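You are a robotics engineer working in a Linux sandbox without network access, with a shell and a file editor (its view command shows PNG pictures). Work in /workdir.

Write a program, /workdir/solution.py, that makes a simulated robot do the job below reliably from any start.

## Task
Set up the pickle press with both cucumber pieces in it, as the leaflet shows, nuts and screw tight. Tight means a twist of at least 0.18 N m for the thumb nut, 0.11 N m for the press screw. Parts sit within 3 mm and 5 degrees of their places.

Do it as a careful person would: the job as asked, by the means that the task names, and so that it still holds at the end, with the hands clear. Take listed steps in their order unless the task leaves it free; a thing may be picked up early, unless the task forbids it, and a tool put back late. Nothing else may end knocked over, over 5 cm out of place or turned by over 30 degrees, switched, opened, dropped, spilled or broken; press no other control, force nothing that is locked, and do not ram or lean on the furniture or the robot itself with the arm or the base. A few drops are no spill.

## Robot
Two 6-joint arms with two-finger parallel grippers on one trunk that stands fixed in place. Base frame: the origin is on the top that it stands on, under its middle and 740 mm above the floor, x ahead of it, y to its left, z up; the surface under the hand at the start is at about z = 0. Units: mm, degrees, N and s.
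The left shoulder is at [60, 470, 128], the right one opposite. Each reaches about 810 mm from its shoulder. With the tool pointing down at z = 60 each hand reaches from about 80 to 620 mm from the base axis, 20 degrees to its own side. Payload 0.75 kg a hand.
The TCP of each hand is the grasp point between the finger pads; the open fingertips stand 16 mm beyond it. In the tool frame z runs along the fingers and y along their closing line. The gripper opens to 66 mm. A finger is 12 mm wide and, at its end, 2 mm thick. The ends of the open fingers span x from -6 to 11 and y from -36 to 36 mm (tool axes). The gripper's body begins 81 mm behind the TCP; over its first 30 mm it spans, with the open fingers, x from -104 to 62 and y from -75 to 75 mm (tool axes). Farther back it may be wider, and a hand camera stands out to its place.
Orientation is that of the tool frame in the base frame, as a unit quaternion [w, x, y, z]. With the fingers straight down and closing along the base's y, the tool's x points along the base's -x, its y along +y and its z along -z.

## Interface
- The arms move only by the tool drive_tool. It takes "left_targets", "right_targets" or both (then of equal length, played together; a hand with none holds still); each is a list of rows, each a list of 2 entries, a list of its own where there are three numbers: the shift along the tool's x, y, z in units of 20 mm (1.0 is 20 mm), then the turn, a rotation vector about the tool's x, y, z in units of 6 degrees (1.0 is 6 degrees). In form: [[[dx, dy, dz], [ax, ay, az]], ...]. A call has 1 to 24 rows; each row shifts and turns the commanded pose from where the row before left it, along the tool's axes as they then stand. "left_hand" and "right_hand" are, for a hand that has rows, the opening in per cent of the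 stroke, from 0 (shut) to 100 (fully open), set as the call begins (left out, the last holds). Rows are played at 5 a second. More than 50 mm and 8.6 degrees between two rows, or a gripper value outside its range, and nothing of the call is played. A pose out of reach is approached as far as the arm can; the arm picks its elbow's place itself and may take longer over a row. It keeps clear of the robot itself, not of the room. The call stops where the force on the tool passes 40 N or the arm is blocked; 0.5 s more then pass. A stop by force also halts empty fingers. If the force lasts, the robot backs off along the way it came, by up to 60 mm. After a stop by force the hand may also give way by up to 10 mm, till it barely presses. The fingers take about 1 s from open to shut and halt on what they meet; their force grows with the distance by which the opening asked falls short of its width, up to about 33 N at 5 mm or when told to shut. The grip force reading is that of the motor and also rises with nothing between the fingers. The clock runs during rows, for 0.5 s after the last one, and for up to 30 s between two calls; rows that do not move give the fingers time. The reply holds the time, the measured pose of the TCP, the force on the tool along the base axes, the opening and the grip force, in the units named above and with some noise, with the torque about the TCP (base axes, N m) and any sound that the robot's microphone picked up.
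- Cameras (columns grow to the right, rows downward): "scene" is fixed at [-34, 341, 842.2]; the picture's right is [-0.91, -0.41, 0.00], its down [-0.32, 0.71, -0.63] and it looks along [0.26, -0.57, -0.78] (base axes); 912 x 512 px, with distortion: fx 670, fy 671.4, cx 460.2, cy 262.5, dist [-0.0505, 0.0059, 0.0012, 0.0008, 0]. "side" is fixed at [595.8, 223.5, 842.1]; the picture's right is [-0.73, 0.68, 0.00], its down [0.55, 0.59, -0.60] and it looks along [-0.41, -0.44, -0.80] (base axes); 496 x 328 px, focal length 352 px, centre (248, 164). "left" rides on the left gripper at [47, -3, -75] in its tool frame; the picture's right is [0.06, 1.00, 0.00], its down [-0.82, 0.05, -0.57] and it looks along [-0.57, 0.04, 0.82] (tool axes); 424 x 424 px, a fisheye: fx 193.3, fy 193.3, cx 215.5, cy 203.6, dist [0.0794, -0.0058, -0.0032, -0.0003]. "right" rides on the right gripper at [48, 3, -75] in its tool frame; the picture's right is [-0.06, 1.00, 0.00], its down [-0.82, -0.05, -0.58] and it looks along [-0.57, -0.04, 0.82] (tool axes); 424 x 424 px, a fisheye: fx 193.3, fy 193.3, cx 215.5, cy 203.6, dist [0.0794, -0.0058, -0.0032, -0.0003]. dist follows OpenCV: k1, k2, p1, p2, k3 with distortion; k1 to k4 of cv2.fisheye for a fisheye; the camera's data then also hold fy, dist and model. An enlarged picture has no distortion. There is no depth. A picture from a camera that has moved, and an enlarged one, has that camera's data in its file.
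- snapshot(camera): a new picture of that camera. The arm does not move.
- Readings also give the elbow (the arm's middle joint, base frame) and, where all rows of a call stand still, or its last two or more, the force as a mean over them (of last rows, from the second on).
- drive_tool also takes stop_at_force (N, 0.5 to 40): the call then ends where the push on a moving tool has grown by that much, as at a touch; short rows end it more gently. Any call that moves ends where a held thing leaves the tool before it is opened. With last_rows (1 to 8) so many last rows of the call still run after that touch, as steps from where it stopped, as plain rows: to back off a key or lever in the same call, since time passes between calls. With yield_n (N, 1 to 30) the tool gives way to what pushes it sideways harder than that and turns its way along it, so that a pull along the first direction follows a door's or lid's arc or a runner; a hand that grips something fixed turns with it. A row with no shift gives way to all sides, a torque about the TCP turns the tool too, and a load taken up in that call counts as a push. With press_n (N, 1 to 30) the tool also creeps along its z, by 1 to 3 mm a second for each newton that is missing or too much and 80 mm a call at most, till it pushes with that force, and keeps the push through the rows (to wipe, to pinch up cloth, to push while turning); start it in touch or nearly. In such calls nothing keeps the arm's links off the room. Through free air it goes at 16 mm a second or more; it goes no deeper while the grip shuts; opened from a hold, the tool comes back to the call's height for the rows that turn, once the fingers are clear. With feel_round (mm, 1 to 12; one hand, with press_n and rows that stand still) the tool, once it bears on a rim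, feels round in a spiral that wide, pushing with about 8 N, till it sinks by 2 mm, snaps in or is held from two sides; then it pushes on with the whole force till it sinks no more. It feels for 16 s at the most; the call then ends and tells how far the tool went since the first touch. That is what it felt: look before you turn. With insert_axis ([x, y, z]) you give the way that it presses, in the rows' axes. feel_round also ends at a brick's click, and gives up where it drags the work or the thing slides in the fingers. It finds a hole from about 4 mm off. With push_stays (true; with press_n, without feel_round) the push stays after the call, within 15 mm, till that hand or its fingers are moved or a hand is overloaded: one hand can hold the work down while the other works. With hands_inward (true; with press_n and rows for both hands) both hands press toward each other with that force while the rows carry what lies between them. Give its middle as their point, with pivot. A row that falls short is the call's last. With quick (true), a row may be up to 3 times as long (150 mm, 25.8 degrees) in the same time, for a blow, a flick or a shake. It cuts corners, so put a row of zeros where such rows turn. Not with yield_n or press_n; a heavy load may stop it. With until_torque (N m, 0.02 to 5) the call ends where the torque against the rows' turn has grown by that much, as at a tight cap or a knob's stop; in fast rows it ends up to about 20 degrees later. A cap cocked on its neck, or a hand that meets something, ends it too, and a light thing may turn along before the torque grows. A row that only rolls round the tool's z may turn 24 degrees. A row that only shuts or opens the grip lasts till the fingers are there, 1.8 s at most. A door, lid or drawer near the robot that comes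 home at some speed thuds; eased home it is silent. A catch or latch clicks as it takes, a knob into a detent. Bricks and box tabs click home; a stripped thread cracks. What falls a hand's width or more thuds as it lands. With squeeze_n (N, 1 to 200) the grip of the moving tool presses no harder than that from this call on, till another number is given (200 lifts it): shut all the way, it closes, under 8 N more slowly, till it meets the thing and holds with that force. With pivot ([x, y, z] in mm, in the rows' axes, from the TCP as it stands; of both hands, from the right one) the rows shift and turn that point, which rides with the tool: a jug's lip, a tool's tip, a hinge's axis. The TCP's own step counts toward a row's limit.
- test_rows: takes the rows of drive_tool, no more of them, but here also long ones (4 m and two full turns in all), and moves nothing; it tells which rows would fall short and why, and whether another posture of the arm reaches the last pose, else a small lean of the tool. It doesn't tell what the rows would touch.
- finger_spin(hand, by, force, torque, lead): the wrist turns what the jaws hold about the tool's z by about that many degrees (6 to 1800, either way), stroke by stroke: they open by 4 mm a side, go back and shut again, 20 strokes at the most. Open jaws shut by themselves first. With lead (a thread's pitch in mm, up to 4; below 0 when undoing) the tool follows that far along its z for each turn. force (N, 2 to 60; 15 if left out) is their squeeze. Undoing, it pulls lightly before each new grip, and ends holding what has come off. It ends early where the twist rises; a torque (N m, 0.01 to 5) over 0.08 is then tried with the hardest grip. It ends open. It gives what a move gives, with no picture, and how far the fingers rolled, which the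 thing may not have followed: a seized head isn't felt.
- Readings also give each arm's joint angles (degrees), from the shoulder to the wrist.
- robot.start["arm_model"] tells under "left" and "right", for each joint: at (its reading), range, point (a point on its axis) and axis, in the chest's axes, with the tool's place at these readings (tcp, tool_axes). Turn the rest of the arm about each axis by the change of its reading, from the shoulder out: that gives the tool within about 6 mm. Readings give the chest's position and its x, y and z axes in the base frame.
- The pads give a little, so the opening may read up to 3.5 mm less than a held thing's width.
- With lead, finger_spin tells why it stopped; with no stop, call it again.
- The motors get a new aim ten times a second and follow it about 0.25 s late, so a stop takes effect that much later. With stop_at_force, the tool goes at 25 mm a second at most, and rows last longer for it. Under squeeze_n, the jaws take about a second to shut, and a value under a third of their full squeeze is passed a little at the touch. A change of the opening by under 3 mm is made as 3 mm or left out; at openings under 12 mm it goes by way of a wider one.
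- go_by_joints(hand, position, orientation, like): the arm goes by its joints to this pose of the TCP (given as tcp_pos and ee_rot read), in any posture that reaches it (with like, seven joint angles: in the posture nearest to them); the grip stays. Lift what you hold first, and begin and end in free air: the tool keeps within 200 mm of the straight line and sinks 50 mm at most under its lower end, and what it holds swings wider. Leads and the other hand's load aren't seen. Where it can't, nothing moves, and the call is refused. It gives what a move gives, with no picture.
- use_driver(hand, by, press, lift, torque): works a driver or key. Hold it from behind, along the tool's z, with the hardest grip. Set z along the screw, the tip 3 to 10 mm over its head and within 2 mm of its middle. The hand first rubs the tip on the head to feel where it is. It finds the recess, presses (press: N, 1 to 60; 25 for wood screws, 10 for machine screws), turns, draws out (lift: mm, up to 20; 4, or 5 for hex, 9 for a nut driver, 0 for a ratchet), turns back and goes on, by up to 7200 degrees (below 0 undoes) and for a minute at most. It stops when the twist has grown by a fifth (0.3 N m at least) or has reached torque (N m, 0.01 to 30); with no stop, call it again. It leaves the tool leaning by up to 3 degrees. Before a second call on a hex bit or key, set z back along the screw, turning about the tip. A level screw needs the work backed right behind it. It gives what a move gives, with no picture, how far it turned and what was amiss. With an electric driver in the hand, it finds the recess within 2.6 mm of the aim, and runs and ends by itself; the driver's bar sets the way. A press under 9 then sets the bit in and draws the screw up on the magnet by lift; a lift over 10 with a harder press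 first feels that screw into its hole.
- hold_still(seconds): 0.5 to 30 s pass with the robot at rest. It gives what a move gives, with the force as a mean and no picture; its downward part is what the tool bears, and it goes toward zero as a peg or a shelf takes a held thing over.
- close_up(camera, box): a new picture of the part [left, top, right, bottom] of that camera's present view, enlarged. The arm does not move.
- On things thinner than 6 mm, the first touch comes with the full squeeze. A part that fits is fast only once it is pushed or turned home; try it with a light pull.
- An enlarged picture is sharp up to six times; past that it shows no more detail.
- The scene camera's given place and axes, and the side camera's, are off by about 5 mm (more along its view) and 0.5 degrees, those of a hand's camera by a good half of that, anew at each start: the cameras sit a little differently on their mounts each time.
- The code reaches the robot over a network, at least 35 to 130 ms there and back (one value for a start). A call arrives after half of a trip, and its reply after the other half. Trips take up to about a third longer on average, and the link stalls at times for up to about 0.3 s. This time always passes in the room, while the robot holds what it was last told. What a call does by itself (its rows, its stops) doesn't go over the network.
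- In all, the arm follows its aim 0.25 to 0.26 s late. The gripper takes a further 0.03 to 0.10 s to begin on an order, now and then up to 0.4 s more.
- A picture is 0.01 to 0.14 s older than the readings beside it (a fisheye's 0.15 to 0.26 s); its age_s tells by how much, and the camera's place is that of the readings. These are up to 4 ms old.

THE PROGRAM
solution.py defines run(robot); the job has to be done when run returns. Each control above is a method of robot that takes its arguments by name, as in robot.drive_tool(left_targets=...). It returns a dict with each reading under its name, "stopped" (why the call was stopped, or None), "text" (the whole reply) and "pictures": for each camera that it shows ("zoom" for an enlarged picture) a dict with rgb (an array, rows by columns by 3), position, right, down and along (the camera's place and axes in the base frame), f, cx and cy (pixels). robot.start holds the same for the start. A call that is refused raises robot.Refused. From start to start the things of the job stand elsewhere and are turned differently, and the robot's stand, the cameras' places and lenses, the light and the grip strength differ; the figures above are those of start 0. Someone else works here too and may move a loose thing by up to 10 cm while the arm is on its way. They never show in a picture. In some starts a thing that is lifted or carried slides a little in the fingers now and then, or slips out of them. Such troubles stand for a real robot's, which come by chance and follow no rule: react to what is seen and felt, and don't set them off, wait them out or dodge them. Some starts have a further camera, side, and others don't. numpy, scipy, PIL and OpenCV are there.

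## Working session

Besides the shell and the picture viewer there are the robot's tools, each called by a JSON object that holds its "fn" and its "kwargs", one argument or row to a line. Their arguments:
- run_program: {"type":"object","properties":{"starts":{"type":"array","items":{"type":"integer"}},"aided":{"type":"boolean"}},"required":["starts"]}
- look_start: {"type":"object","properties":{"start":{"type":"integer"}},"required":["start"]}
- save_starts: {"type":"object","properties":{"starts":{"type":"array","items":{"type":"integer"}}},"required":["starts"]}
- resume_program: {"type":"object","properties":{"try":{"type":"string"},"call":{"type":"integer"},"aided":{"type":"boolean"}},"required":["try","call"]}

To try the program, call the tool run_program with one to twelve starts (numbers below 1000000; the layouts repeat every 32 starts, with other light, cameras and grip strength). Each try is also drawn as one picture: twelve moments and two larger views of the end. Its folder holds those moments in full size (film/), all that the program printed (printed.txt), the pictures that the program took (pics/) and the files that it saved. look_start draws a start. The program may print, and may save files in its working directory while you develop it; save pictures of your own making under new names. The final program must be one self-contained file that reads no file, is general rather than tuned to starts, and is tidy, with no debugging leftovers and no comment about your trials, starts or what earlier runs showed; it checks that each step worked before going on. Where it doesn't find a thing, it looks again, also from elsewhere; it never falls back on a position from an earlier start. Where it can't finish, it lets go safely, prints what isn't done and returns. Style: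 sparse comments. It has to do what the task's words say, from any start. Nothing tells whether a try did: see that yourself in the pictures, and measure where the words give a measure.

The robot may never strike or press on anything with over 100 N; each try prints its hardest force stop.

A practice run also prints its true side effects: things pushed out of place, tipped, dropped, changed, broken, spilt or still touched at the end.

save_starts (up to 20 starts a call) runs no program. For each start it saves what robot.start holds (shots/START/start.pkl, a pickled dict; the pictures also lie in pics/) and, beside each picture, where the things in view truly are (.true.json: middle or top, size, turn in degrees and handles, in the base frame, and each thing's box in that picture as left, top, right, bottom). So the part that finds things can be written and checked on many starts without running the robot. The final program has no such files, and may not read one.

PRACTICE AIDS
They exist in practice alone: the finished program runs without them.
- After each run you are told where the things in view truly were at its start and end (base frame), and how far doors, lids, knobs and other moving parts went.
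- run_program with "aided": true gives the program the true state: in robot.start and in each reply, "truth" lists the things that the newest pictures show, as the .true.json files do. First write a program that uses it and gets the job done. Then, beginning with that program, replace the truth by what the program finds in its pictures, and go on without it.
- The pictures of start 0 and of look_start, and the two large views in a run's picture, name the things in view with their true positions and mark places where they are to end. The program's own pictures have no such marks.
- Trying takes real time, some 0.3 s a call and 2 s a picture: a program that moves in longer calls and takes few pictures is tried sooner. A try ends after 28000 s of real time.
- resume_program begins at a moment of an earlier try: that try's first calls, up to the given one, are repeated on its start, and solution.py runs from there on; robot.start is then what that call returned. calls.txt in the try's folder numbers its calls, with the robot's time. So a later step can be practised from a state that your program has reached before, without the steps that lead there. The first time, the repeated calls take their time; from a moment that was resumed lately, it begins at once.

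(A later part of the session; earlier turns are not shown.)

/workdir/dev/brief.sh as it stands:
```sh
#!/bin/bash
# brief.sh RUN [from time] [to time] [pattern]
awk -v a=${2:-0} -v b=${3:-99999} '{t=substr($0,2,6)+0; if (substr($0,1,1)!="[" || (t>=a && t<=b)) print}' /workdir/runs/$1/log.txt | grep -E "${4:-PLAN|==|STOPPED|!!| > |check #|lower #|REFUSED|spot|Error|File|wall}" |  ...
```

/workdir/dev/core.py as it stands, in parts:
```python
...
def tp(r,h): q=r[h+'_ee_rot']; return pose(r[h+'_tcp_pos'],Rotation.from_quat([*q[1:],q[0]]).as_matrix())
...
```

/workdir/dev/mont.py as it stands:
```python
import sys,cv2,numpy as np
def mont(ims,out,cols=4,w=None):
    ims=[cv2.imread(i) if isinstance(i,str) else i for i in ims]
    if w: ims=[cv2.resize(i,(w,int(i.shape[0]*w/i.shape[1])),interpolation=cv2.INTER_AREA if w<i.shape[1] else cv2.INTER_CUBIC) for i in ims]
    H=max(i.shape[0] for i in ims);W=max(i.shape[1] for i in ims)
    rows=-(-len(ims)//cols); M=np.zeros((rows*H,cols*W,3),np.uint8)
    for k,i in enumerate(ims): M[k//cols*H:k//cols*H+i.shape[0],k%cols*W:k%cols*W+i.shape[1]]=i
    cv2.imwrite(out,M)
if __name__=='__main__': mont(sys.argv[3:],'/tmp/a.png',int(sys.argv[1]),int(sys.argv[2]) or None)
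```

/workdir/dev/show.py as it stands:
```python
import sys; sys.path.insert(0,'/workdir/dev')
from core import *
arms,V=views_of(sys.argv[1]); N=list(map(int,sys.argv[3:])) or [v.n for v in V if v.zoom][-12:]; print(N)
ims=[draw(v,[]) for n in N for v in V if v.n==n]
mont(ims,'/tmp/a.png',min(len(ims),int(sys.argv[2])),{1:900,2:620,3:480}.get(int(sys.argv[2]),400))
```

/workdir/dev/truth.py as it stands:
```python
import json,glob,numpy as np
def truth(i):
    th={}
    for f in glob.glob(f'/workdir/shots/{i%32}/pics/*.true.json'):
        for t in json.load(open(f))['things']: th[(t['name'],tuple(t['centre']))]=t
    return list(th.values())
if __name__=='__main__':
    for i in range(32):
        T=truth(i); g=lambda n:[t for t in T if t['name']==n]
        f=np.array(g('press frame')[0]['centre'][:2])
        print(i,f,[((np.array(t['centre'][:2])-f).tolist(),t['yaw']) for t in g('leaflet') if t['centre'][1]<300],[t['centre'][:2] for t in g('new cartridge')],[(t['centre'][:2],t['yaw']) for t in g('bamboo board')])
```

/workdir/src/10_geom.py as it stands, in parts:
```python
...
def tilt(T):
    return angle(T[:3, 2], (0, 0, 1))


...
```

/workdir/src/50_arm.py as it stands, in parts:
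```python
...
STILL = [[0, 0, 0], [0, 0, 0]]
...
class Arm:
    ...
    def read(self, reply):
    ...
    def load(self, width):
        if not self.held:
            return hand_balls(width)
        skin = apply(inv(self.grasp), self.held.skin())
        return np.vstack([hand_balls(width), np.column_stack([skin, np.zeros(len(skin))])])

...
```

```bash
cd /workdir; paste - - - - < /tmp/top.log | awk '{print $1,$4,$9,$(NF-2)}' | head -45 | tr '\n' ';'; echo; grep -h wall runs/034*/log.txt | tr '\n' ' '; echo; echo ---71; dev/brief.sh 034_start71 115 9999 "PLAN|==|STOPPED|!!| > |check #|REFUSED|spot|Error|wall|lower|inspect|picked|refit" | cut -c1-170 | head -50
```

```text
23:00:40 406 0 1.12,;23:01:40 847 5 3.37,;23:02:41 1223 9 5.61,;23:03:41 1590 9 8.67,;23:04:42 1571 8 11.47,;23:05:43 1501 8 8.49,;23:06:43 1494 8 6.44,;23:07:43 1498 8 5.01,;23:08:43 1492 8 3.13,;23:09:43 1494 8 2.47,;23:10:43 1498 8 2.59,;23:11:43 1357 7 1.46,;23:12:43 1353 7 0.96,;23:13:43 1355 7 1.01,;23:14:44 1358 7 0.52,;23:15:44 1356 7 0.63,;23:16:44 1361 7 0.99,;23:17:44 1236 6 0.67,;23:18:44 949 4 0.79,;23:19:44 781 3 0.51,;23:20:44 646 2 0.22,;23:21:44 628 2 0.11,;23:22:44 503 1 0.11,;23:23:45 501 1 0.16,;23:24:45 489 1 0.10,;23:25:45 491 1 0.04,;23:26:45 489 1 0.17,;23:27:45 350 0 0.14,;
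[ 705.1] wall 973 [ 808.6] wall 1046 [1232.4] wall 1556 [ 330.1] wall 602 [ 705.2] wall 982 [ 864.1] wall 1127 [ 957.4] wall 1264 [ 735.5] wall 1018 
---71
[117.7] == checkpoint survey call 51
[117.7] PLAN dish [373.87 114.27 0.39] left final=True cost 4.0 lean 0 G [-20. -41. 42.] goal [346.15 -68.01 22.47]
[127.4] refit #55 True dish [374.34 114.36 0.61] h168.3 t0.1 s0.98/163 TRUE [374.0, 112.0, 25.0] 168.0 0
[134.0] picked #60 w 2.7 off [-2.37 -0.07 1.25 0.06 -0.13 0.08]
[143.9] refit #65 True dish [345.74 -69.85 47.88] h-90.0 t0.1 s0.97/108 TRUE [345.0, -72.0, 71.0] -90.0 1
[143.9] inspect #65 w 2.7 off [-1.86 0.24 1.18 0.22 0.13 0.09] dish [345.74 -69.85 47.88] h-90.0 t0.1 s0.97/108 TRUE [345.0, -72.0, 71.0] -90.0 1
[143.9] refit #65 False frame [346.24 -68.02 0.47] h90.2 t0.2 s0.86/3489 TRUE [382.0, -121.0, 62.0] -109.0 0
[143.9] refit #65 True frame [282.54 -32.02 0.46] h90.2 t0.2 s0.71/41 TRUE [382.0, -121.0, 62.0] -109.0 0
[155.5] lower #71 [0.67 -2.17 1.43 0.83 0. -0.13] F [-3.3 7.5 -2. ]
[160.0] refit #76 False frame [282.54 -32.02 0.46] h90.2 t0.2 s0.71/41 TRUE [382.0, -121.0, 62.0] -109.0 0
[160.0] refit #76 False frame [282.54 -32.02 0.46] h90.2 t0.2 s0.71/41 TRUE [382.0, -121.0, 62.0] -109.0 0
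[160.0] refit #76 True dish [282.1 -34.46 21.57] h-90.4 t0.2 s0.89/154 TRUE [282.0, -37.0, 44.0] -91.0 3
[160.0] check #76 [-0.36 -2.45 -0.89 -0.05 0.1 -0.64]
[163.3] == checkpoint seat_dish call 77
[163.3] PLAN cucumber [84.52 113.6 13.41] left final=True cost 1.5 lean 0 G [-9. -0. 0.] goal [299.04 -34.54 44.61]
[175.3] refit #80 True cucumber [83.75 115.5 15.75] h132.9 t88.3 s0.97/195 TRUE [84.0, 113.0, 15.0] -48.0 0
[180.9] picked #84 w 27.7 off [0.41 0. -0.18 -0.01 -0.1 0.27]
[186.1] refit #88 True cucumber [299.45 -37.53 106.68] h88.4 t93.4 s0.97/156 TRUE [298.0, -40.0, 107.0] -91.0 24
[186.1] inspect #88 w 27.7 off [-0.2 0.52 2.48 -0.01 -3.39 0.61] cucumber [299.45 -37.53 106.68] h88.4 t93.4 s0.97/156 TRUE [298.0, -40.0, 107.0] -91.0 24
[186.1] refit #88 True frame [281.06 -32.52 0.38] h90.1 t0.3 s0.67/35 TRUE [382.0, -121.0, 62.0] -109.0 0
[195.2] lower #94 [-0.91 1.17 -1.92 0.2 0.12 -0.17] F [-0.1 -2.3 2.1]
[199.5] refit #99 False frame [281.06 -32.52 0.38] h90.1 t0.3 s0.67/35 TRUE [382.0, -121.0, 62.0] -109.0 0
[199.5] refit #99 True frame [385.17 -119.66 1.29] h70.9 t0.3 s0.87/122 TRUE [382.0, -121.0, 62.0] -109.0 0
[199.5] refit #99 True cucumber [309.21 -33.01 21.97] h83.1 t89.2 s0.69/139 TRUE [308.0, -35.0, 23.0] -97.0 37
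[199.5] check #99 [-90.81 94.38 -23.45 1.71 2.42 12.82]
[199.5] PLAN cucumber [309.21 -33.01 21.97] right final=True cost 5.5 lean 1 G [-9. 0. -0.] goal [400.02 -127.39 45.42]
[219.5] refit #103 True cucumber [308.68 -32.68 20.84] h82.7 t88.4 s0.68/134 TRUE [308.0, -35.0, 23.0] -97.0 37
[231.5] !! pick Retry 1361
[231.5] PLAN cucumber [308.68 -32.68 20.84] right final=True cost 5.9 lean 2 G [-9. 0. 25.] goal [400.02 -127.39 45.42]
[240.1] refit #114 False cucumber [308.68 -32.68 20.84] h82.7 t88.4 s0.68/134 TRUE [318.0, -33.0, 24.0] -104.0 89
[240.1] spot #114 True cucumber [319.39 -33.45 15.21] h76.1 t89.7 s0.68/134 TRUE [318.0, -33.0, 24.0] -104.0 89
[240.1] !! pick Retry 1349
[240.1] PLAN cucumber [319.39 -33.45 15.21] right final=True cost 19.3 lean 15 G [-8.69 2.33 25. ] goal [400.02 -127.39 45.42]
[251.1] refit #117 True cucumber [319.8 -33.1 16.92] h76.7 t90.9 s0.69/137 TRUE [318.0, -33.0, 24.0] -104.0 88
[257.8] !! pick Retry 1361
[257.8] PLAN cucumber [319.8 -33.1 16.92] right final=True cost 21.3 lean 15 G [-8.69 2.33 -0. ] goal [400.02 -127.39 45.42]
[267.8] refit #125 True cucumber [321.13 -33.15 20.21] h75.2 t88.1 s0.70/141 TRUE [320.0, -35.0, 24.0] -106.0 91
[267.8] !! pick Retry 1353
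[267.8] PLAN cucumber [321.13 -33.15 20.21] right final=True cost 17.8 lean 2 G [-9. 0. -0.] goal [400.02 -127.39 45.42]
[277.4] refit #128 False cucumber [321.13 -33.15 20.21] h75.2 t88.1 s0.70/141 TRUE [320.0, -35.0, 24.0] -106.0 91
[277.4] spot #128 True cucumber [321.25 -33.31 19.99] h73.8 t86.9 s0.70/141 TRUE [320.0, -35.0, 24.0] -106.0 91
[277.4] !! pick Retry 1349
[277.4] PLAN cucumber [321.25 -33.31 19.99] right final=True cost 19.1 lean 3 G [-9. 0. -0.] goal [400.02 -127.39 45.42]
[287.5] refit #131 False cucumber [321.25 -33.31 19.99] h73.8 t86.9 s0.70/141 TRUE [320.0, -35.0, 24.0] -106.0 91
[287.5] spot #131 True cucumber [321.38 -32.94 19.23] h74.1 t86.3 s0.70/141 TRUE [320.0, -35.0, 24.0] -106.0 91
[287.5] !! pick Retry 1349
[287.5] PLAN cucumber [321.38 -32.94 19.23] right final=True cost 21.1 lean 4 G [-9. 0. 25.] goal [400.02 -127.39 45.42]
[298.4] refit #134 True cucumber [320.52 -34.33 20.77] h74.1 t86.7 s0.54/108 TRUE [320.0, -35.0, 24.0] -106.0 91
[306.5] !! pick Retry 1361
[306.5] PLAN cucumber [320.52 -34.33 20.77] right final=True cost 17.2 lean 3 G [-9. 0. -0.] goal [400.02 -127.39 45.42]
```

```bash
cd /workdir && cat > dev/moves.py <<'E'
# when did things truly move while not held?  moves.py RUN...
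import sys,pickle,numpy as np
def tape(run):
    out=[]
    with open(f'/workdir/runs/{run}/tape.pkl','rb') as f:
        while True:
            try: out.append(pickle.load(f))
            except EOFError: return out
for run in sys.argv[1:]:
    last=None; out=[]
    for n,(name,k,r) in enumerate([x for x in tape(run) if 'refused' not in x[2]]):
        tr=r.get('truth'); tr=tr if isinstance(tr,list) else (tr or {}).get('things',[])
        for x in tr:
            if x['name']=='press frame':
                c=np.r_[x['centre'][:2],x['yaw']]
                if last is None or np.abs(c-last).max()>4: out.append(f"#{n} t{r.get('time')} {c.astype(int)}"); last=c
    print(run,' '.join(out))
E
python3 dev/moves.py $(cd runs; ls -d 034* 032*); echo ---68;  dev/brief.sh 034_start68 500 9999 "PLAN|==|STOPPED|!!| > |check #|REFUSED|spot|Error|wall|lower|stroke|refit" | cut -c1-170 | tail -40
```

```text
032_start64 #0 t0.0 [ 395 -170  -90] #296 t547.9 [ 395 -162  -89]
032_start65 #0 t0.0 [295 -70 -90] #236 t433.4 [290 -66 -92]
032_start66 #0 t0.0 [345 -70 -90] #218 t403.5 [349 -76 -94] #262 t483.4 [352 -69 -91] #312 t532.1 [357 -67 -94] #379 t606.6 [365 -68 -98] #382 t610.6 [ 369  -73 -100]
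032_start67 #0 t0.0 [345 -70 -90]
034_start68 #0 t0.0 [395 -70 -90] #324 t569.2 [408 -77 -96] #331 t577.2 [406 -67 -99] #335 t580.1 [ 411  -64 -102] #354 t620.5 [ 424  -94 -109] #367 t643.1 [ 429  -65 -108]
034_start69 #0 t0.0 [ 395 -120  -90]
034_start70 #0 t0.0 [ 345 -120  -90] #212 t397.3 [ 341 -111 -100] #250 t438.5 [ 340 -106  -99] #328 t520.4 [348 -97 -93] #408 t607.7 [344 -90 -91] #426 t660.4 [338 -83 -94] #512 t753.5 [333 -78 -94] #514 t755.2 [333 -70 -98] #587 t884.1 [337 -52 -98] #624 t923.1 [339 -38 -98] #681 t999.2 [ 334  -32 -101] #684 t1003.5 [ 334  -12 -103] #692 t1011.3 [ 328  -12 -107] #710 t1041.2 [ 324  -25 -107]
034_start71 #0 t0.0 [345 -70 -90] #62 t142.9 [ 382 -121 -109]
034_start72 #0 t0.0 [345 -70 -90] #374 t675.7 [350 -68 -90]
034_start73 #0 t0.0 [ 345 -170  -90]
034_start74 #0 t0.0 [345 -70 -90] #277 t539.4 [ 367  -55 -103] #374 t649.4 [ 370  -49 -105] #381 t660.3 [ 372  -39 -106] #401 t694.5 [ 382  -56 -110] #405 t700.0 [ 383  -48 -110] #488 t794.9 [ 391  -46 -114]
034_start75 #0 t0.0 [ 395 -170  -90]
---68
[520.8] lower #295 [-0.71 0.98 -0.64 -0.91 0.34 0.13] F [-2.4 -5.6 0.1]
[523.5] PLAN nut [255. -75. 0.] left final=True cost 2.2 lean 4 G [-0.42 0.72 21.33] goal [397.63 21.34 116.45]
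[535.0] refit #301 True nut [255.27 -73.41 0. ] h0.3 t0.0 s0.94/75 TRUE [250.0, -75.0, 8.0] -149.0 0
[545.8] refit #309 True nut [412.51 5.97 146.32] h1.4 t6.0 s0.80/51 TRUE [409.0, 4.0, 152.0] -143.0 6
[545.8] refit #310 True frame [401.84 -67.44 2.63] h91.3 t0.6 s0.89/173 TRUE [397.0, -70.0, 62.0] -89.0 0
[559.5] lower #319 [-0.08 -0.25 0.05 1.13 0.55 -0.58] F [-6.6 10. -1.7]
[562.5] refit #321 True nut [397.27 20.98 117.29] h0.0 t0.0 s0.85/34 TRUE [396.0, 20.0, 123.0] -144.0 0
[569.2] STOPPED drive_tool stopped in row 7 (left hand): the held thing left the tool; the commanded pose is now the measured one
[569.2] stroke False [400.84 24.29 135.31] q5 -6 M 0.01 w 0.0 F [-2.7 5.1 -1.2]
[572.9] refit #328 False nut [397.27 20.98 116.75] h0.0 t0.0 s0.85/34 TRUE [417.0, 13.0, 123.0] 158.0 0
[574.4] refit #330 False nut [397.27 20.98 116.75] h0.0 t0.0 s0.85/34 TRUE [417.0, 13.0, 123.0] 158.0 0
[577.2] refit #332 False nut [397.27 20.98 116.75] h0.0 t0.0 s0.85/34 TRUE [420.0, 22.0, 123.0] 95.0 0
[578.7] refit #334 False nut [397.27 20.98 116.75] h0.0 t0.0 s0.85/34 TRUE [420.0, 22.0, 123.0] 89.0 0
[583.6] refit #339 False frame [400.43 -69.25 2.63] h91.3 t0.6 s0.89/173 TRUE [411.0, -64.0, 62.0] -102.0 0
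[583.6] refit #339 True frame [416.77 -61.73 3.1 ] h78.8 t0.8 s0.89/122 TRUE [411.0, -64.0, 62.0] -102.0 0
[583.6] refit #339 True nut [431.77 24.83 117.51] h-12.5 t0.2 s0.94/60 TRUE [429.0, 24.0, 123.0] 76.0 0
[583.6] check #339 [-1.07 -2.42 0.39 0.01 -0.01 0. ]
[592.0] refit #342 True nut [431.88 26.9 116.99] h0.0 t0.0 s0.78/31 TRUE [429.0, 24.0, 123.0] 76.0 0
[597.8] refit #345 True nut [430.5 25.45 117.63] h-0.0 t0.0 s0.82/33 TRUE [429.0, 24.0, 123.0] 76.0 0
[606.3] stroke True [430.77 26.96 136.44] q5 162 M 0.03 w 26.8 F [3.8 -4.1 6. ]
[610.5] refit #351 True nut [430.69 25.46 116.52] h0.0 t0.0 s0.90/36 TRUE [429.0, 24.0, 122.0] 115.0 0
[616.4] stroke True [430.1 27.79 131.15] q5 161 M 0.02 w 26.4 F [-0.6 2. -0.6]
[620.5] refit #355 False nut [430.69 25.46 115.4 ] h0.0 t0.0 s0.90/36 TRUE [453.0, -8.0, 120.0] 90.0 0
[622.1] refit #357 False nut [430.69 25.46 115.4 ] h0.0 t0.0 s0.90/36 TRUE [453.0, -8.0, 120.0] 90.0 0
[626.6] refit #362 False frame [415.69 -61.1 3.1 ] h78.8 t0.8 s0.89/122 TRUE [424.0, -94.0, 62.0] -109.0 0
[626.6] refit #362 True frame [429.06 -92.59 2.95] h71.7 t0.8 s0.76/71 TRUE [424.0, -94.0, 62.0] -109.0 0
[626.6] refit #362 True nut [455.03 -7.53 115.89] h-7.1 t0.1 s0.95/38 TRUE [453.0, -8.0, 120.0] 90.0 0
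[626.6] check #362 [0.48 1.21 0.48 -0. 0. -0. ]
[636.3] refit #365 True nut [455.62 -5.59 115.38] h-0.0 t0.0 s0.90/36 TRUE [453.0, -8.0, 120.0] 90.0 0
[643.1] refit #368 False nut [455.62 -5.59 115.38] h-0.0 t0.0 s0.90/36 TRUE [458.0, 21.0, 120.0] 99.0 0
[644.7] refit #370 False nut [455.62 -5.59 115.38] h-0.0 t0.0 s0.90/36 TRUE [458.0, 21.0, 120.0] 99.0 0
[650.0] refit #375 True frame [426.1 -89.54 2.41] h72.7 t0.8 s0.70/95 TRUE [430.0, -62.0, 62.0] -108.0 0
[650.0] refit #375 False nut [455.62 -5.59 115.38] h-0.0 t0.0 s0.90/36 TRUE [457.0, 24.0, 120.0] 102.0 0
[657.6] spot #378 False nut [455.62 -5.59 115.38] h-0.0 t0.0 s0.90/36 TRUE [457.0, 24.0, 120.0] 102.0 0
[662.5] spot #380 False nut [455.62 -5.59 115.38] h-0.0 t0.0 s0.90/36 TRUE [457.0, 24.0, 120.0] 102.0 0
[670.7] spot #383 False nut [455.62 -5.59 115.38] h-0.0 t0.0 s0.90/36 TRUE [457.0, 24.0, 120.0] 102.0 0
[688.3] spot #394 False nut [455.62 -5.59 115.38] h-0.0 t0.0 s0.90/36 TRUE [457.0, 24.0, 120.0] 102.0 0
[705.1] spot #405 False nut [455.62 -5.59 115.38] h-0.0 t0.0 s0.90/36 TRUE [457.0, 24.0, 120.0] 102.0 0
[705.1] !! check Failed the nut was not found 1326
[705.1] wall 973
```

```bash
cd /workdir && cat > dev/calls.py <<'E'
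# calls.py RUN FROM TO [name of a thing for its truth]
import sys; sys.path.insert(0,'/workdir/dev')
from core import *
run,a,b=sys.argv[1],int(sys.argv[2]),int(sys.argv[3]); want=sys.argv[4] if len(sys.argv)>4 else 'frame'
import os; n0=int(open(f'/workdir/runs/{run}/base.txt').read().split()[1]) if os.path.exists(f'/workdir/runs/{run}/base.txt') else 0
for n,(name,k,r) in enumerate([x for x in tape(run) if 'refused' not in x[2]],n0):
    if a<=n<=b:
        h=next((h for h in('left','right') if h+'_targets' in k or k.get('hand')==h),None)
        tr=r.get('truth'); tr=tr if isinstance(tr,list) else (tr or {}).get('things',[])
        t=[(np.int32(x['centre']).tolist(),int(x['yaw'])) for x in tr if want in x['name']]
        if h:
            rows=np.array(k.get(h+'_targets',[STILL]),float); T=tp(r,h)
            print(n,r['time'],len(rows),'roll',int(rows[:,1,2].sum()*6),{a[-4:]:round(b,1) for a,b in k.items() if isinstance(b,(int,float))},r[h+'_tcp_pos'],'lean %.0f'%(180-tilt(T)),'q',[r[h+'_joint angles'][i] for i in(1,3,6)],'w',r[h+'_gripper_width'],'F',r[h+'_force'],*t)
        else: print(n,name,*t)
E
python3 dev/calls.py 034_start68 319 325; python3 dev/calls.py 034_start68 343 356;  python3 dev/calls.py 034_start68 364 368
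```

```text
319 559.5 3 roll 0 {} [395.5, 15.2, 133.0] lean 4 q [44.5, 39.4, -9.9] w 26.8 F [-6.6, 10.0, -1.7] ([397, -70, 62], -89)
320 562.5 11 roll -171 {'hand': 66.7} [393.7, 15.4, 141.6] lean 3 q [45.7, 35.5, 161.3] w 43.9 F [1.2, -2.1, 0.5] ([397, -70, 62], -89)
321 snapshot ([397, -70, 62], -89)
322 563.8 3 roll 0 {} [395.0, 14.0, 134.4] lean 3 q [46.5, 35.3, 161.3] w 43.9 F [-1.0, 1.3, 1.5] ([397, -70, 62], -89)
323 566.2 3 roll 0 {'ze_n': 12, 'hand': 0.0} [396.2, 13.4, 128.7] lean 3 q [47.6, 34.5, 161.2] w 26.4 F [5.6, -5.1, 8.2] ([397, -70, 62], -89)
324 569.2 14 roll 323 {'rque': 0.1} [398.5, 18.1, 128.6] lean 2 q [47.7, 34.3, 6.3] w 0.0 F [-2.7, 5.1, -1.2] ([408, -77, 62], -96)
325 570.7 2 roll 0 {'hand': 66.7} [397.7, 17.6, 128.4] lean 2 q [47.7, 34.3, 6.3] w 43.5 F [-0.7, 0.3, -0.7] ([408, -77, 62], -96)
343 594.0 6 roll 0 {} [427.7, 20.6, 131.6] lean 6 q [48.5, 32.3, 0.1] w 65.9 F [1.1, -2.7, 3.1] ([411, -64, 62], -102)
344 597.8 10 roll -161 {'hand': 66.7} [428.2, 21.7, 125.6] lean 6 q [48.7, 32.9, 161.5] w 45.6 F [2.5, -3.0, -0.6] ([411, -64, 62], -102)
345 snapshot ([411, -64, 62], -102)
346 599.1 3 roll 0 {} [429.1, 19.3, 139.5] lean 7 q [48.7, 30.4, 161.4] w 45.6 F [-2.1, 3.2, -3.4] ([411, -64, 62], -102)
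347 600.3 3 roll 0 {} [426.1, 20.4, 131.8] lean 6 q [47.5, 34.1, 161.6] w 45.6 F [8.9, -11.0, 3.2] ([411, -64, 62], -102)
348 602.9 3 roll 0 {'ze_n': 12, 'hand': 0.0} [426.7, 23.1, 134.0] lean 6 q [47.2, 34.4, 161.8] w 26.4 F [-1.7, 3.0, 5.6] ([410, -64, 62], -101)
349 606.3 14 roll 323 {'rque': 0.1} [428.5, 20.5, 129.8] lean 6 q [48.3, 33.1, -161.8] w 26.8 F [3.8, -4.1, 6.0] ([411, -64, 62], -102)
350 610.5 17 roll -324 {'hand': 66.7} [426.5, 19.3, 134.6] lean 6 q [48.2, 32.2, 161.5] w 43.5 F [-2.1, 2.5, -1.2] ([411, -64, 62], -102)
351 snapshot ([411, -64, 62], -102)
352 613.0 3 roll 0 {'ze_n': 12, 'hand': 0.0} [428.6, 20.3, 132.3] lean 6 q [48.2, 32.8, 161.6] w 26.2 F [7.5, -8.0, 8.1] ([411, -64, 62], -102)
353 616.4 14 roll 323 {'rque': 0.1} [427.8, 21.4, 124.4] lean 5 q [49.0, 32.7, -161.3] w 26.4 F [-0.6, 2.0, -0.6] ([410, -63, 62], -101)
354 620.5 17 roll -324 {'hand': 66.7} [425.0, 19.0, 126.9] lean 6 q [48.3, 33.5, 161.5] w 44.3 F [-4.2, 4.9, -3.1] ([424, -94, 62], -109)
355 snapshot ([424, -94, 62], -109)
356 622.1 4 roll 0 {'hand': 66.7} [425.1, 19.0, 128.4] lean 6 q [48.3, 33.2, 161.6] w 44.3 F [-4.6, 5.7, -3.5] ([424, -94, 62], -109)
364 636.3 7 roll 0 {'hand': 100.0} [422.1, 25.2, 176.8] lean 8 q [45.9, 28.5, 0.2] w 65.9 F [-7.1, 8.7, -3.0] ([424, -94, 62], -109)
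365 snapshot ([424, -94, 62], -109)
366 639.1 10 roll 0 {} [437.0, 8.2, 133.6] lean 9 q [51.4, 26.7, 0.0] w 65.9 F [0.4, 0.0, 1.5] ([424, -94, 62], -109)
367 643.1 11 roll -161 {'hand': 66.7} [430.3, -7.3, 136.7] lean 10 q [55.7, 17.8, 161.4] w 43.3 F [-1.5, -5.8, 0.1] ([429, -65, 62], -108)
368 snapshot ([429, -65, 62], -108)
```

```bash
cd /workdir && grep -E "^\[ *[0-9.]+\] (left|right) " runs/034_start68/log.txt; dev/brief.sh 034_start70 380 1050 "PLAN|STOPPED|!!| > |check #|REFUSED|TIGHT|stroke|False" | cut -c1-130 | head -70;  python3 dev/show.py 034_start68 3 321 328 345 351 355 368
```

```text
[  86.3] right [-0.83 -0.36 -0.08  2.91 -0.79 -2.37 -0.03 -0.11  3.76 -0.38 -4.56  0.05  0.03 -0.07]
[  86.3] left [ 0.96 -0.33 -0.2  -1.1   1.15 -3.5  -0.65  0.04  2.84  2.7  -5.85  0.21 -0.06 -0.1 ]
[397.3] STOPPED drive_tool stopped in row 12 (right hand): the held thing left the tool; the commanded pose is now the measured on
[397.3] stroke False [333.33 -21.64 132.16] q5 111 M -0.03 w 0.9 F [-0.1 -1.5 0.5]
[428.2] TIGHTEN #245 False q5 60 M 0.06 lag 0.20 w 26.2
[438.5] STOPPED drive_tool stopped in row 5 (right hand): the held thing left the tool; the commanded pose is now the measured one
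[438.5] stroke False [367.25 -22.82 136.32] q5 -68 M -0.01 w 0.0 F [1.4 1.9 1.2]
[469.9] TIGHTEN #284 False q5 61 M 0.09 lag 0.55 w 25.8
[479.7] STOPPED drive_tool stopped in row 3 (right hand): the held thing left the tool; the commanded pose is now the measured one
[479.7] stroke False [363.78 -22.23 133.41] q5 -95 M -0.03 w 13.9 F [0.6 0.7 1.3]
[510.8] TIGHTEN #323 False q5 60 M 0.03 lag 0.67 w 25.8
[520.4] STOPPED drive_tool stopped in row 4 (right hand): the held thing left the tool; the commanded pose is now the measured one
[520.4] stroke False [362.39 -18.43 135.66] q5 -85 M 0.0 w 6.3 F [-1. -4.1 -0.4]
[551.6] TIGHTEN #362 False q5 61 M 0.05 lag 0.42 w 25.8
[562.4] STOPPED drive_tool stopped in row 4 (right hand): the held thing left the tool; the commanded pose is now the measured one
[562.4] stroke False [364.23 -11.16 132.77] q5 -89 M -0.01 w 2.3 F [-0.8 -1.3 -0.3]
[595.1] TIGHTEN #402 False q5 60 M 0.04 lag 0.48 w 25.8
[607.7] stroke True [344.16 1.58 131.56] q5 161 M 0.03 w 26.4 F [-1.3 -2.3 0.3]
[619.7] stroke True [343.69 0.7 132.53] q5 161 M 0.04 w 26.2 F [-0.1 -1.7 3.8]
[632.5] stroke True [343.95 0.27 130.22] q5 161 M 0.04 w 26.2 F [2.5 2.3 5.4]
[645.5] stroke True [343.61 3.52 127.48] q5 161 M 0.05 w 26.2 F [3.4 2.9 3.1]
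[660.4] stroke True [342.14 6.99 129.18] q5 162 M 0.04 w 26.2 F [2.4 5.5 2.4]
[690.8] TIGHTEN #458 False q5 60 M 0.08 lag 0.39 w 25.8
[699.9] STOPPED drive_tool stopped in row 4 (right hand): the torque grew by the amount asked; the commanded pose is now the measu
[699.9] stroke False [345.21 5.77 124.16] q5 -128 M -0.07 w 26.6 F [1.4 3.4 0.4]
[724.6] TIGHTEN #489 False q5 30 M -0.01 lag 0.11 w 23.4
[735.1] STOPPED drive_tool stopped in row 6 (right hand): the held thing left the tool; the commanded pose is now the measured one
[735.1] stroke False [351.02 1.88 127.28] q5 -94 M 0.03 w 8.0 F [-1.3 -3.2 0.9]
[755.2] TIGHTEN #514 False q5 18 M -0.01 lag 0.21 w 0.6
[761.2] refit #519 False frame [336.47 -84.56 0.92] h89.9 t0.2 s0.97/169 TRUE [333.0, -70.0, 62.0] -98.0 0
[761.2] check #519 [0.19 0.97 0.08 -0.01 -0. -0. ]
[775.4] STOPPED drive_tool stopped in row 3 (right hand): the torque grew by the amount asked; the commanded pose is now the measu
[775.4] stroke False [343.28 18.99 128.89] q5 -152 M -0.05 w 26.8 F [-1.1 -2.1 0.1]
[784.7] TIGHTEN #535 True q5 2 M 0.34 lag 1.96 w 26.6
[789.4] check #540 [-0.28 -0.05 -0.1 -0.01 -0.01 -0. ]
[789.4] PLAN nut [147.21 -213.25 -0. ] right final=True cost 0.2 lean 0 G [-0. -0. 21.] goal [315. -161.19 116.6 ]
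[828.7] STOPPED drive_tool stopped in row 3 (right hand): the held thing left the tool; the commanded pose is now the measured one
[839.9] stroke True [315.54 -158.47 135.98] q5 161 M 0.0 w 26.2 F [0.2 -1.3 1.1]
[850.9] stroke True [315.73 -158.8 135.3 ] q5 161 M 0.01 w 26.2 F [-3.8 -6.3 0.6]
[861.8] stroke True [317.39 -156.37 134.28] q5 161 M 0.01 w 26.2 F [-1.7 -2.1 0.2]
[872.3] stroke True [317.29 -157.1 133.39] q5 161 M 0.05 w 26.2 F [-1.3 -2.7 2. ]
[884.1] STOPPED drive_tool stopped in row 10 (right hand): the held thing left the tool; the commanded pose is now the measured on
[884.1] stroke False [320.8 -160.16 132.87] q5 -34 M 0.0 w 0.0 F [-2. -1.6 -1.3]
[913.0] TIGHTEN #619 False q5 60 M 0.05 lag 0.21 w 25.8
[923.1] STOPPED drive_tool stopped in row 6 (right hand): the held thing left the tool; the commanded pose is now the measured one
[923.1] stroke False [328.24 -145.02 133.63] q5 -43 M -0.01 w 0.9 F [0.1 -2.1 0.6]
[953.1] TIGHTEN #657 False q5 61 M 0.04 lag 0.31 w 26.8
[973.8] check #669 [0.93 2.13 0.33 -0.01 0. 0. ]
[999.2] STOPPED drive_tool stopped in row 5 (right hand): the held thing left the tool; the commanded pose is now the measured one
[999.2] stroke False [330.21 -129.43 132.29] q5 -53 M -0.03 w 0.0 F [-0.2 -1.9 -1. ]
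[1003.5] refit #685 False nut [325.03 -126.72 110.63] h-0.0 t0.0 s0.85/34 TRUE [314.0, -100.0, 118.0] -60.0 0
[1005.2] refit #687 False nut [325.03 -126.72 110.63] h-0.0 t0.0 s0.85/34 TRUE [314.0, -100.0, 118.0] -60.0 0
[1008.1] refit #689 False nut [325.03 -126.72 110.63] h-0.0 t0.0 s0.85/34 TRUE [307.0, -100.0, 118.0] -92.0 0
[1009.8] refit #691 False nut [325.03 -126.72 110.63] h-0.0 t0.0 s0.85/34 TRUE [307.0, -100.0, 118.0] -92.0 0
[1014.5] refit #696 False frame [336.05 -39.97 0.7 ] h82.3 t0.2 s0.78/118 TRUE [327.0, -12.0, 62.0] -107.0 0
[1014.5] check #696 [0.6 5.93 0.28 -0.01 0.01 -0. ]
[1014.5] PLAN nut [300.03 -98.09 111.3 ] right final=True cost 2.6 lean 0 G [-0. -0. 21.] goal [298.21 -105.98 116.35]
[1035.8] refit #709 False frame [323.2 -19.62 1.27] h73.8 t0.0 s0.53/91 TRUE [331.0, -12.0, 79.0] -105.0 10
[1048.6] settle [0.82 5.76 13.02] -> [0.55 -0.6 4.68 0.6 -0.04 0.06] 6 False
[321, 328, 345, 351, 355, 368]
```

View /tmp/a.png

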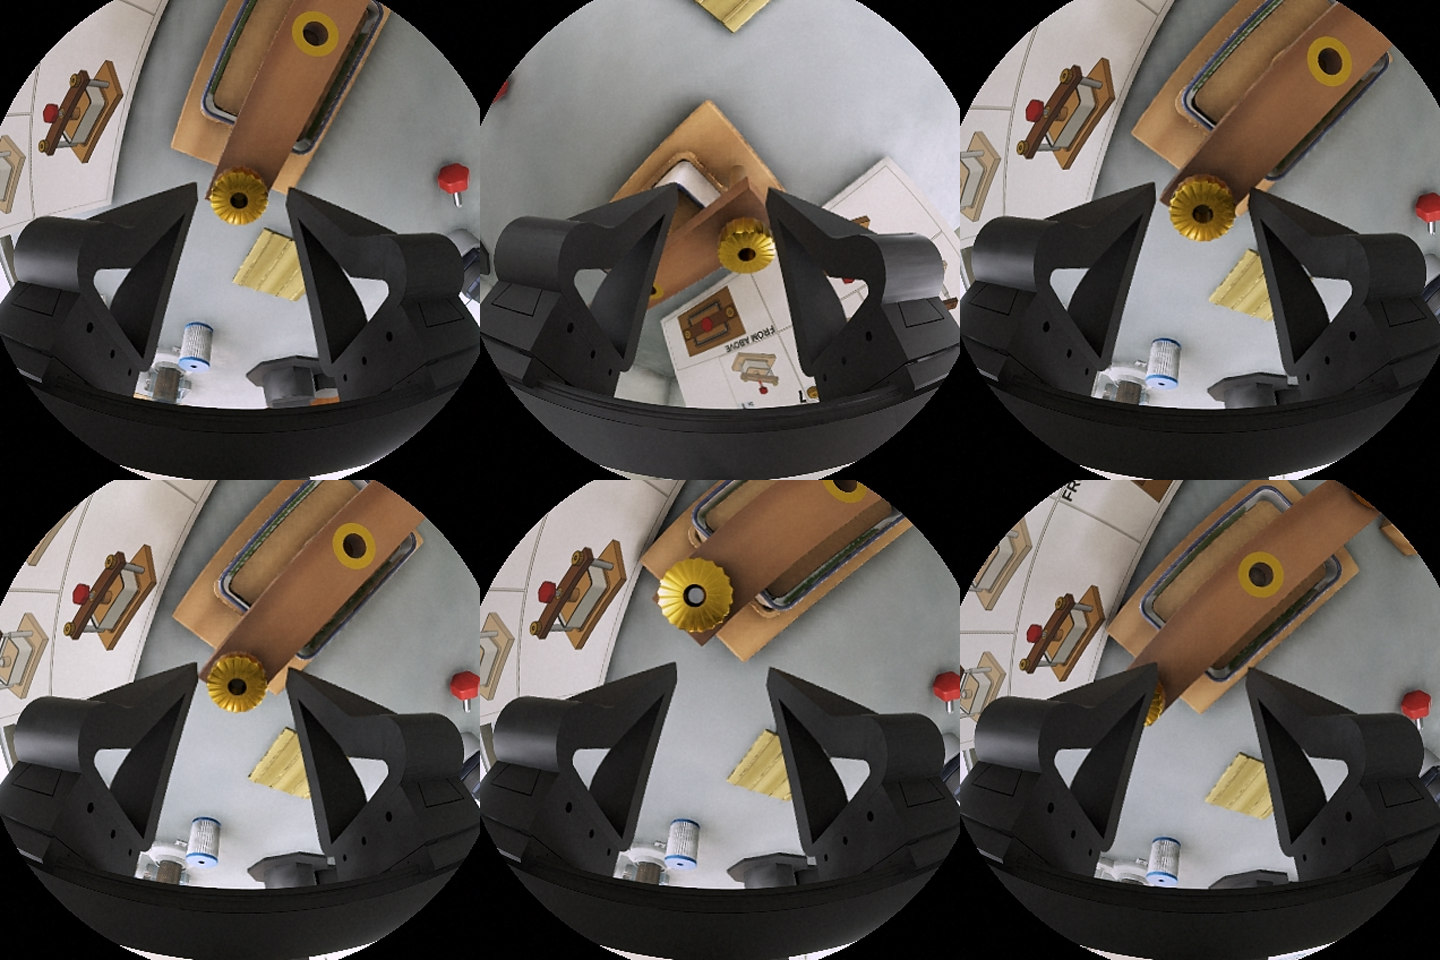

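```bash
cd /workdir && wc -l src/*.py
```

```text
  267 src/10_geom.py
  203 src/20_parts.py
  149 src/30_fit.py
  112 src/40_find.py
  299 src/50_arm.py
  106 src/60_survey.py
  130 src/70_plan.py
  265 src/80_handle.py
  103 src/85_thread.py
  115 src/90_steps.py
 1749 total
```

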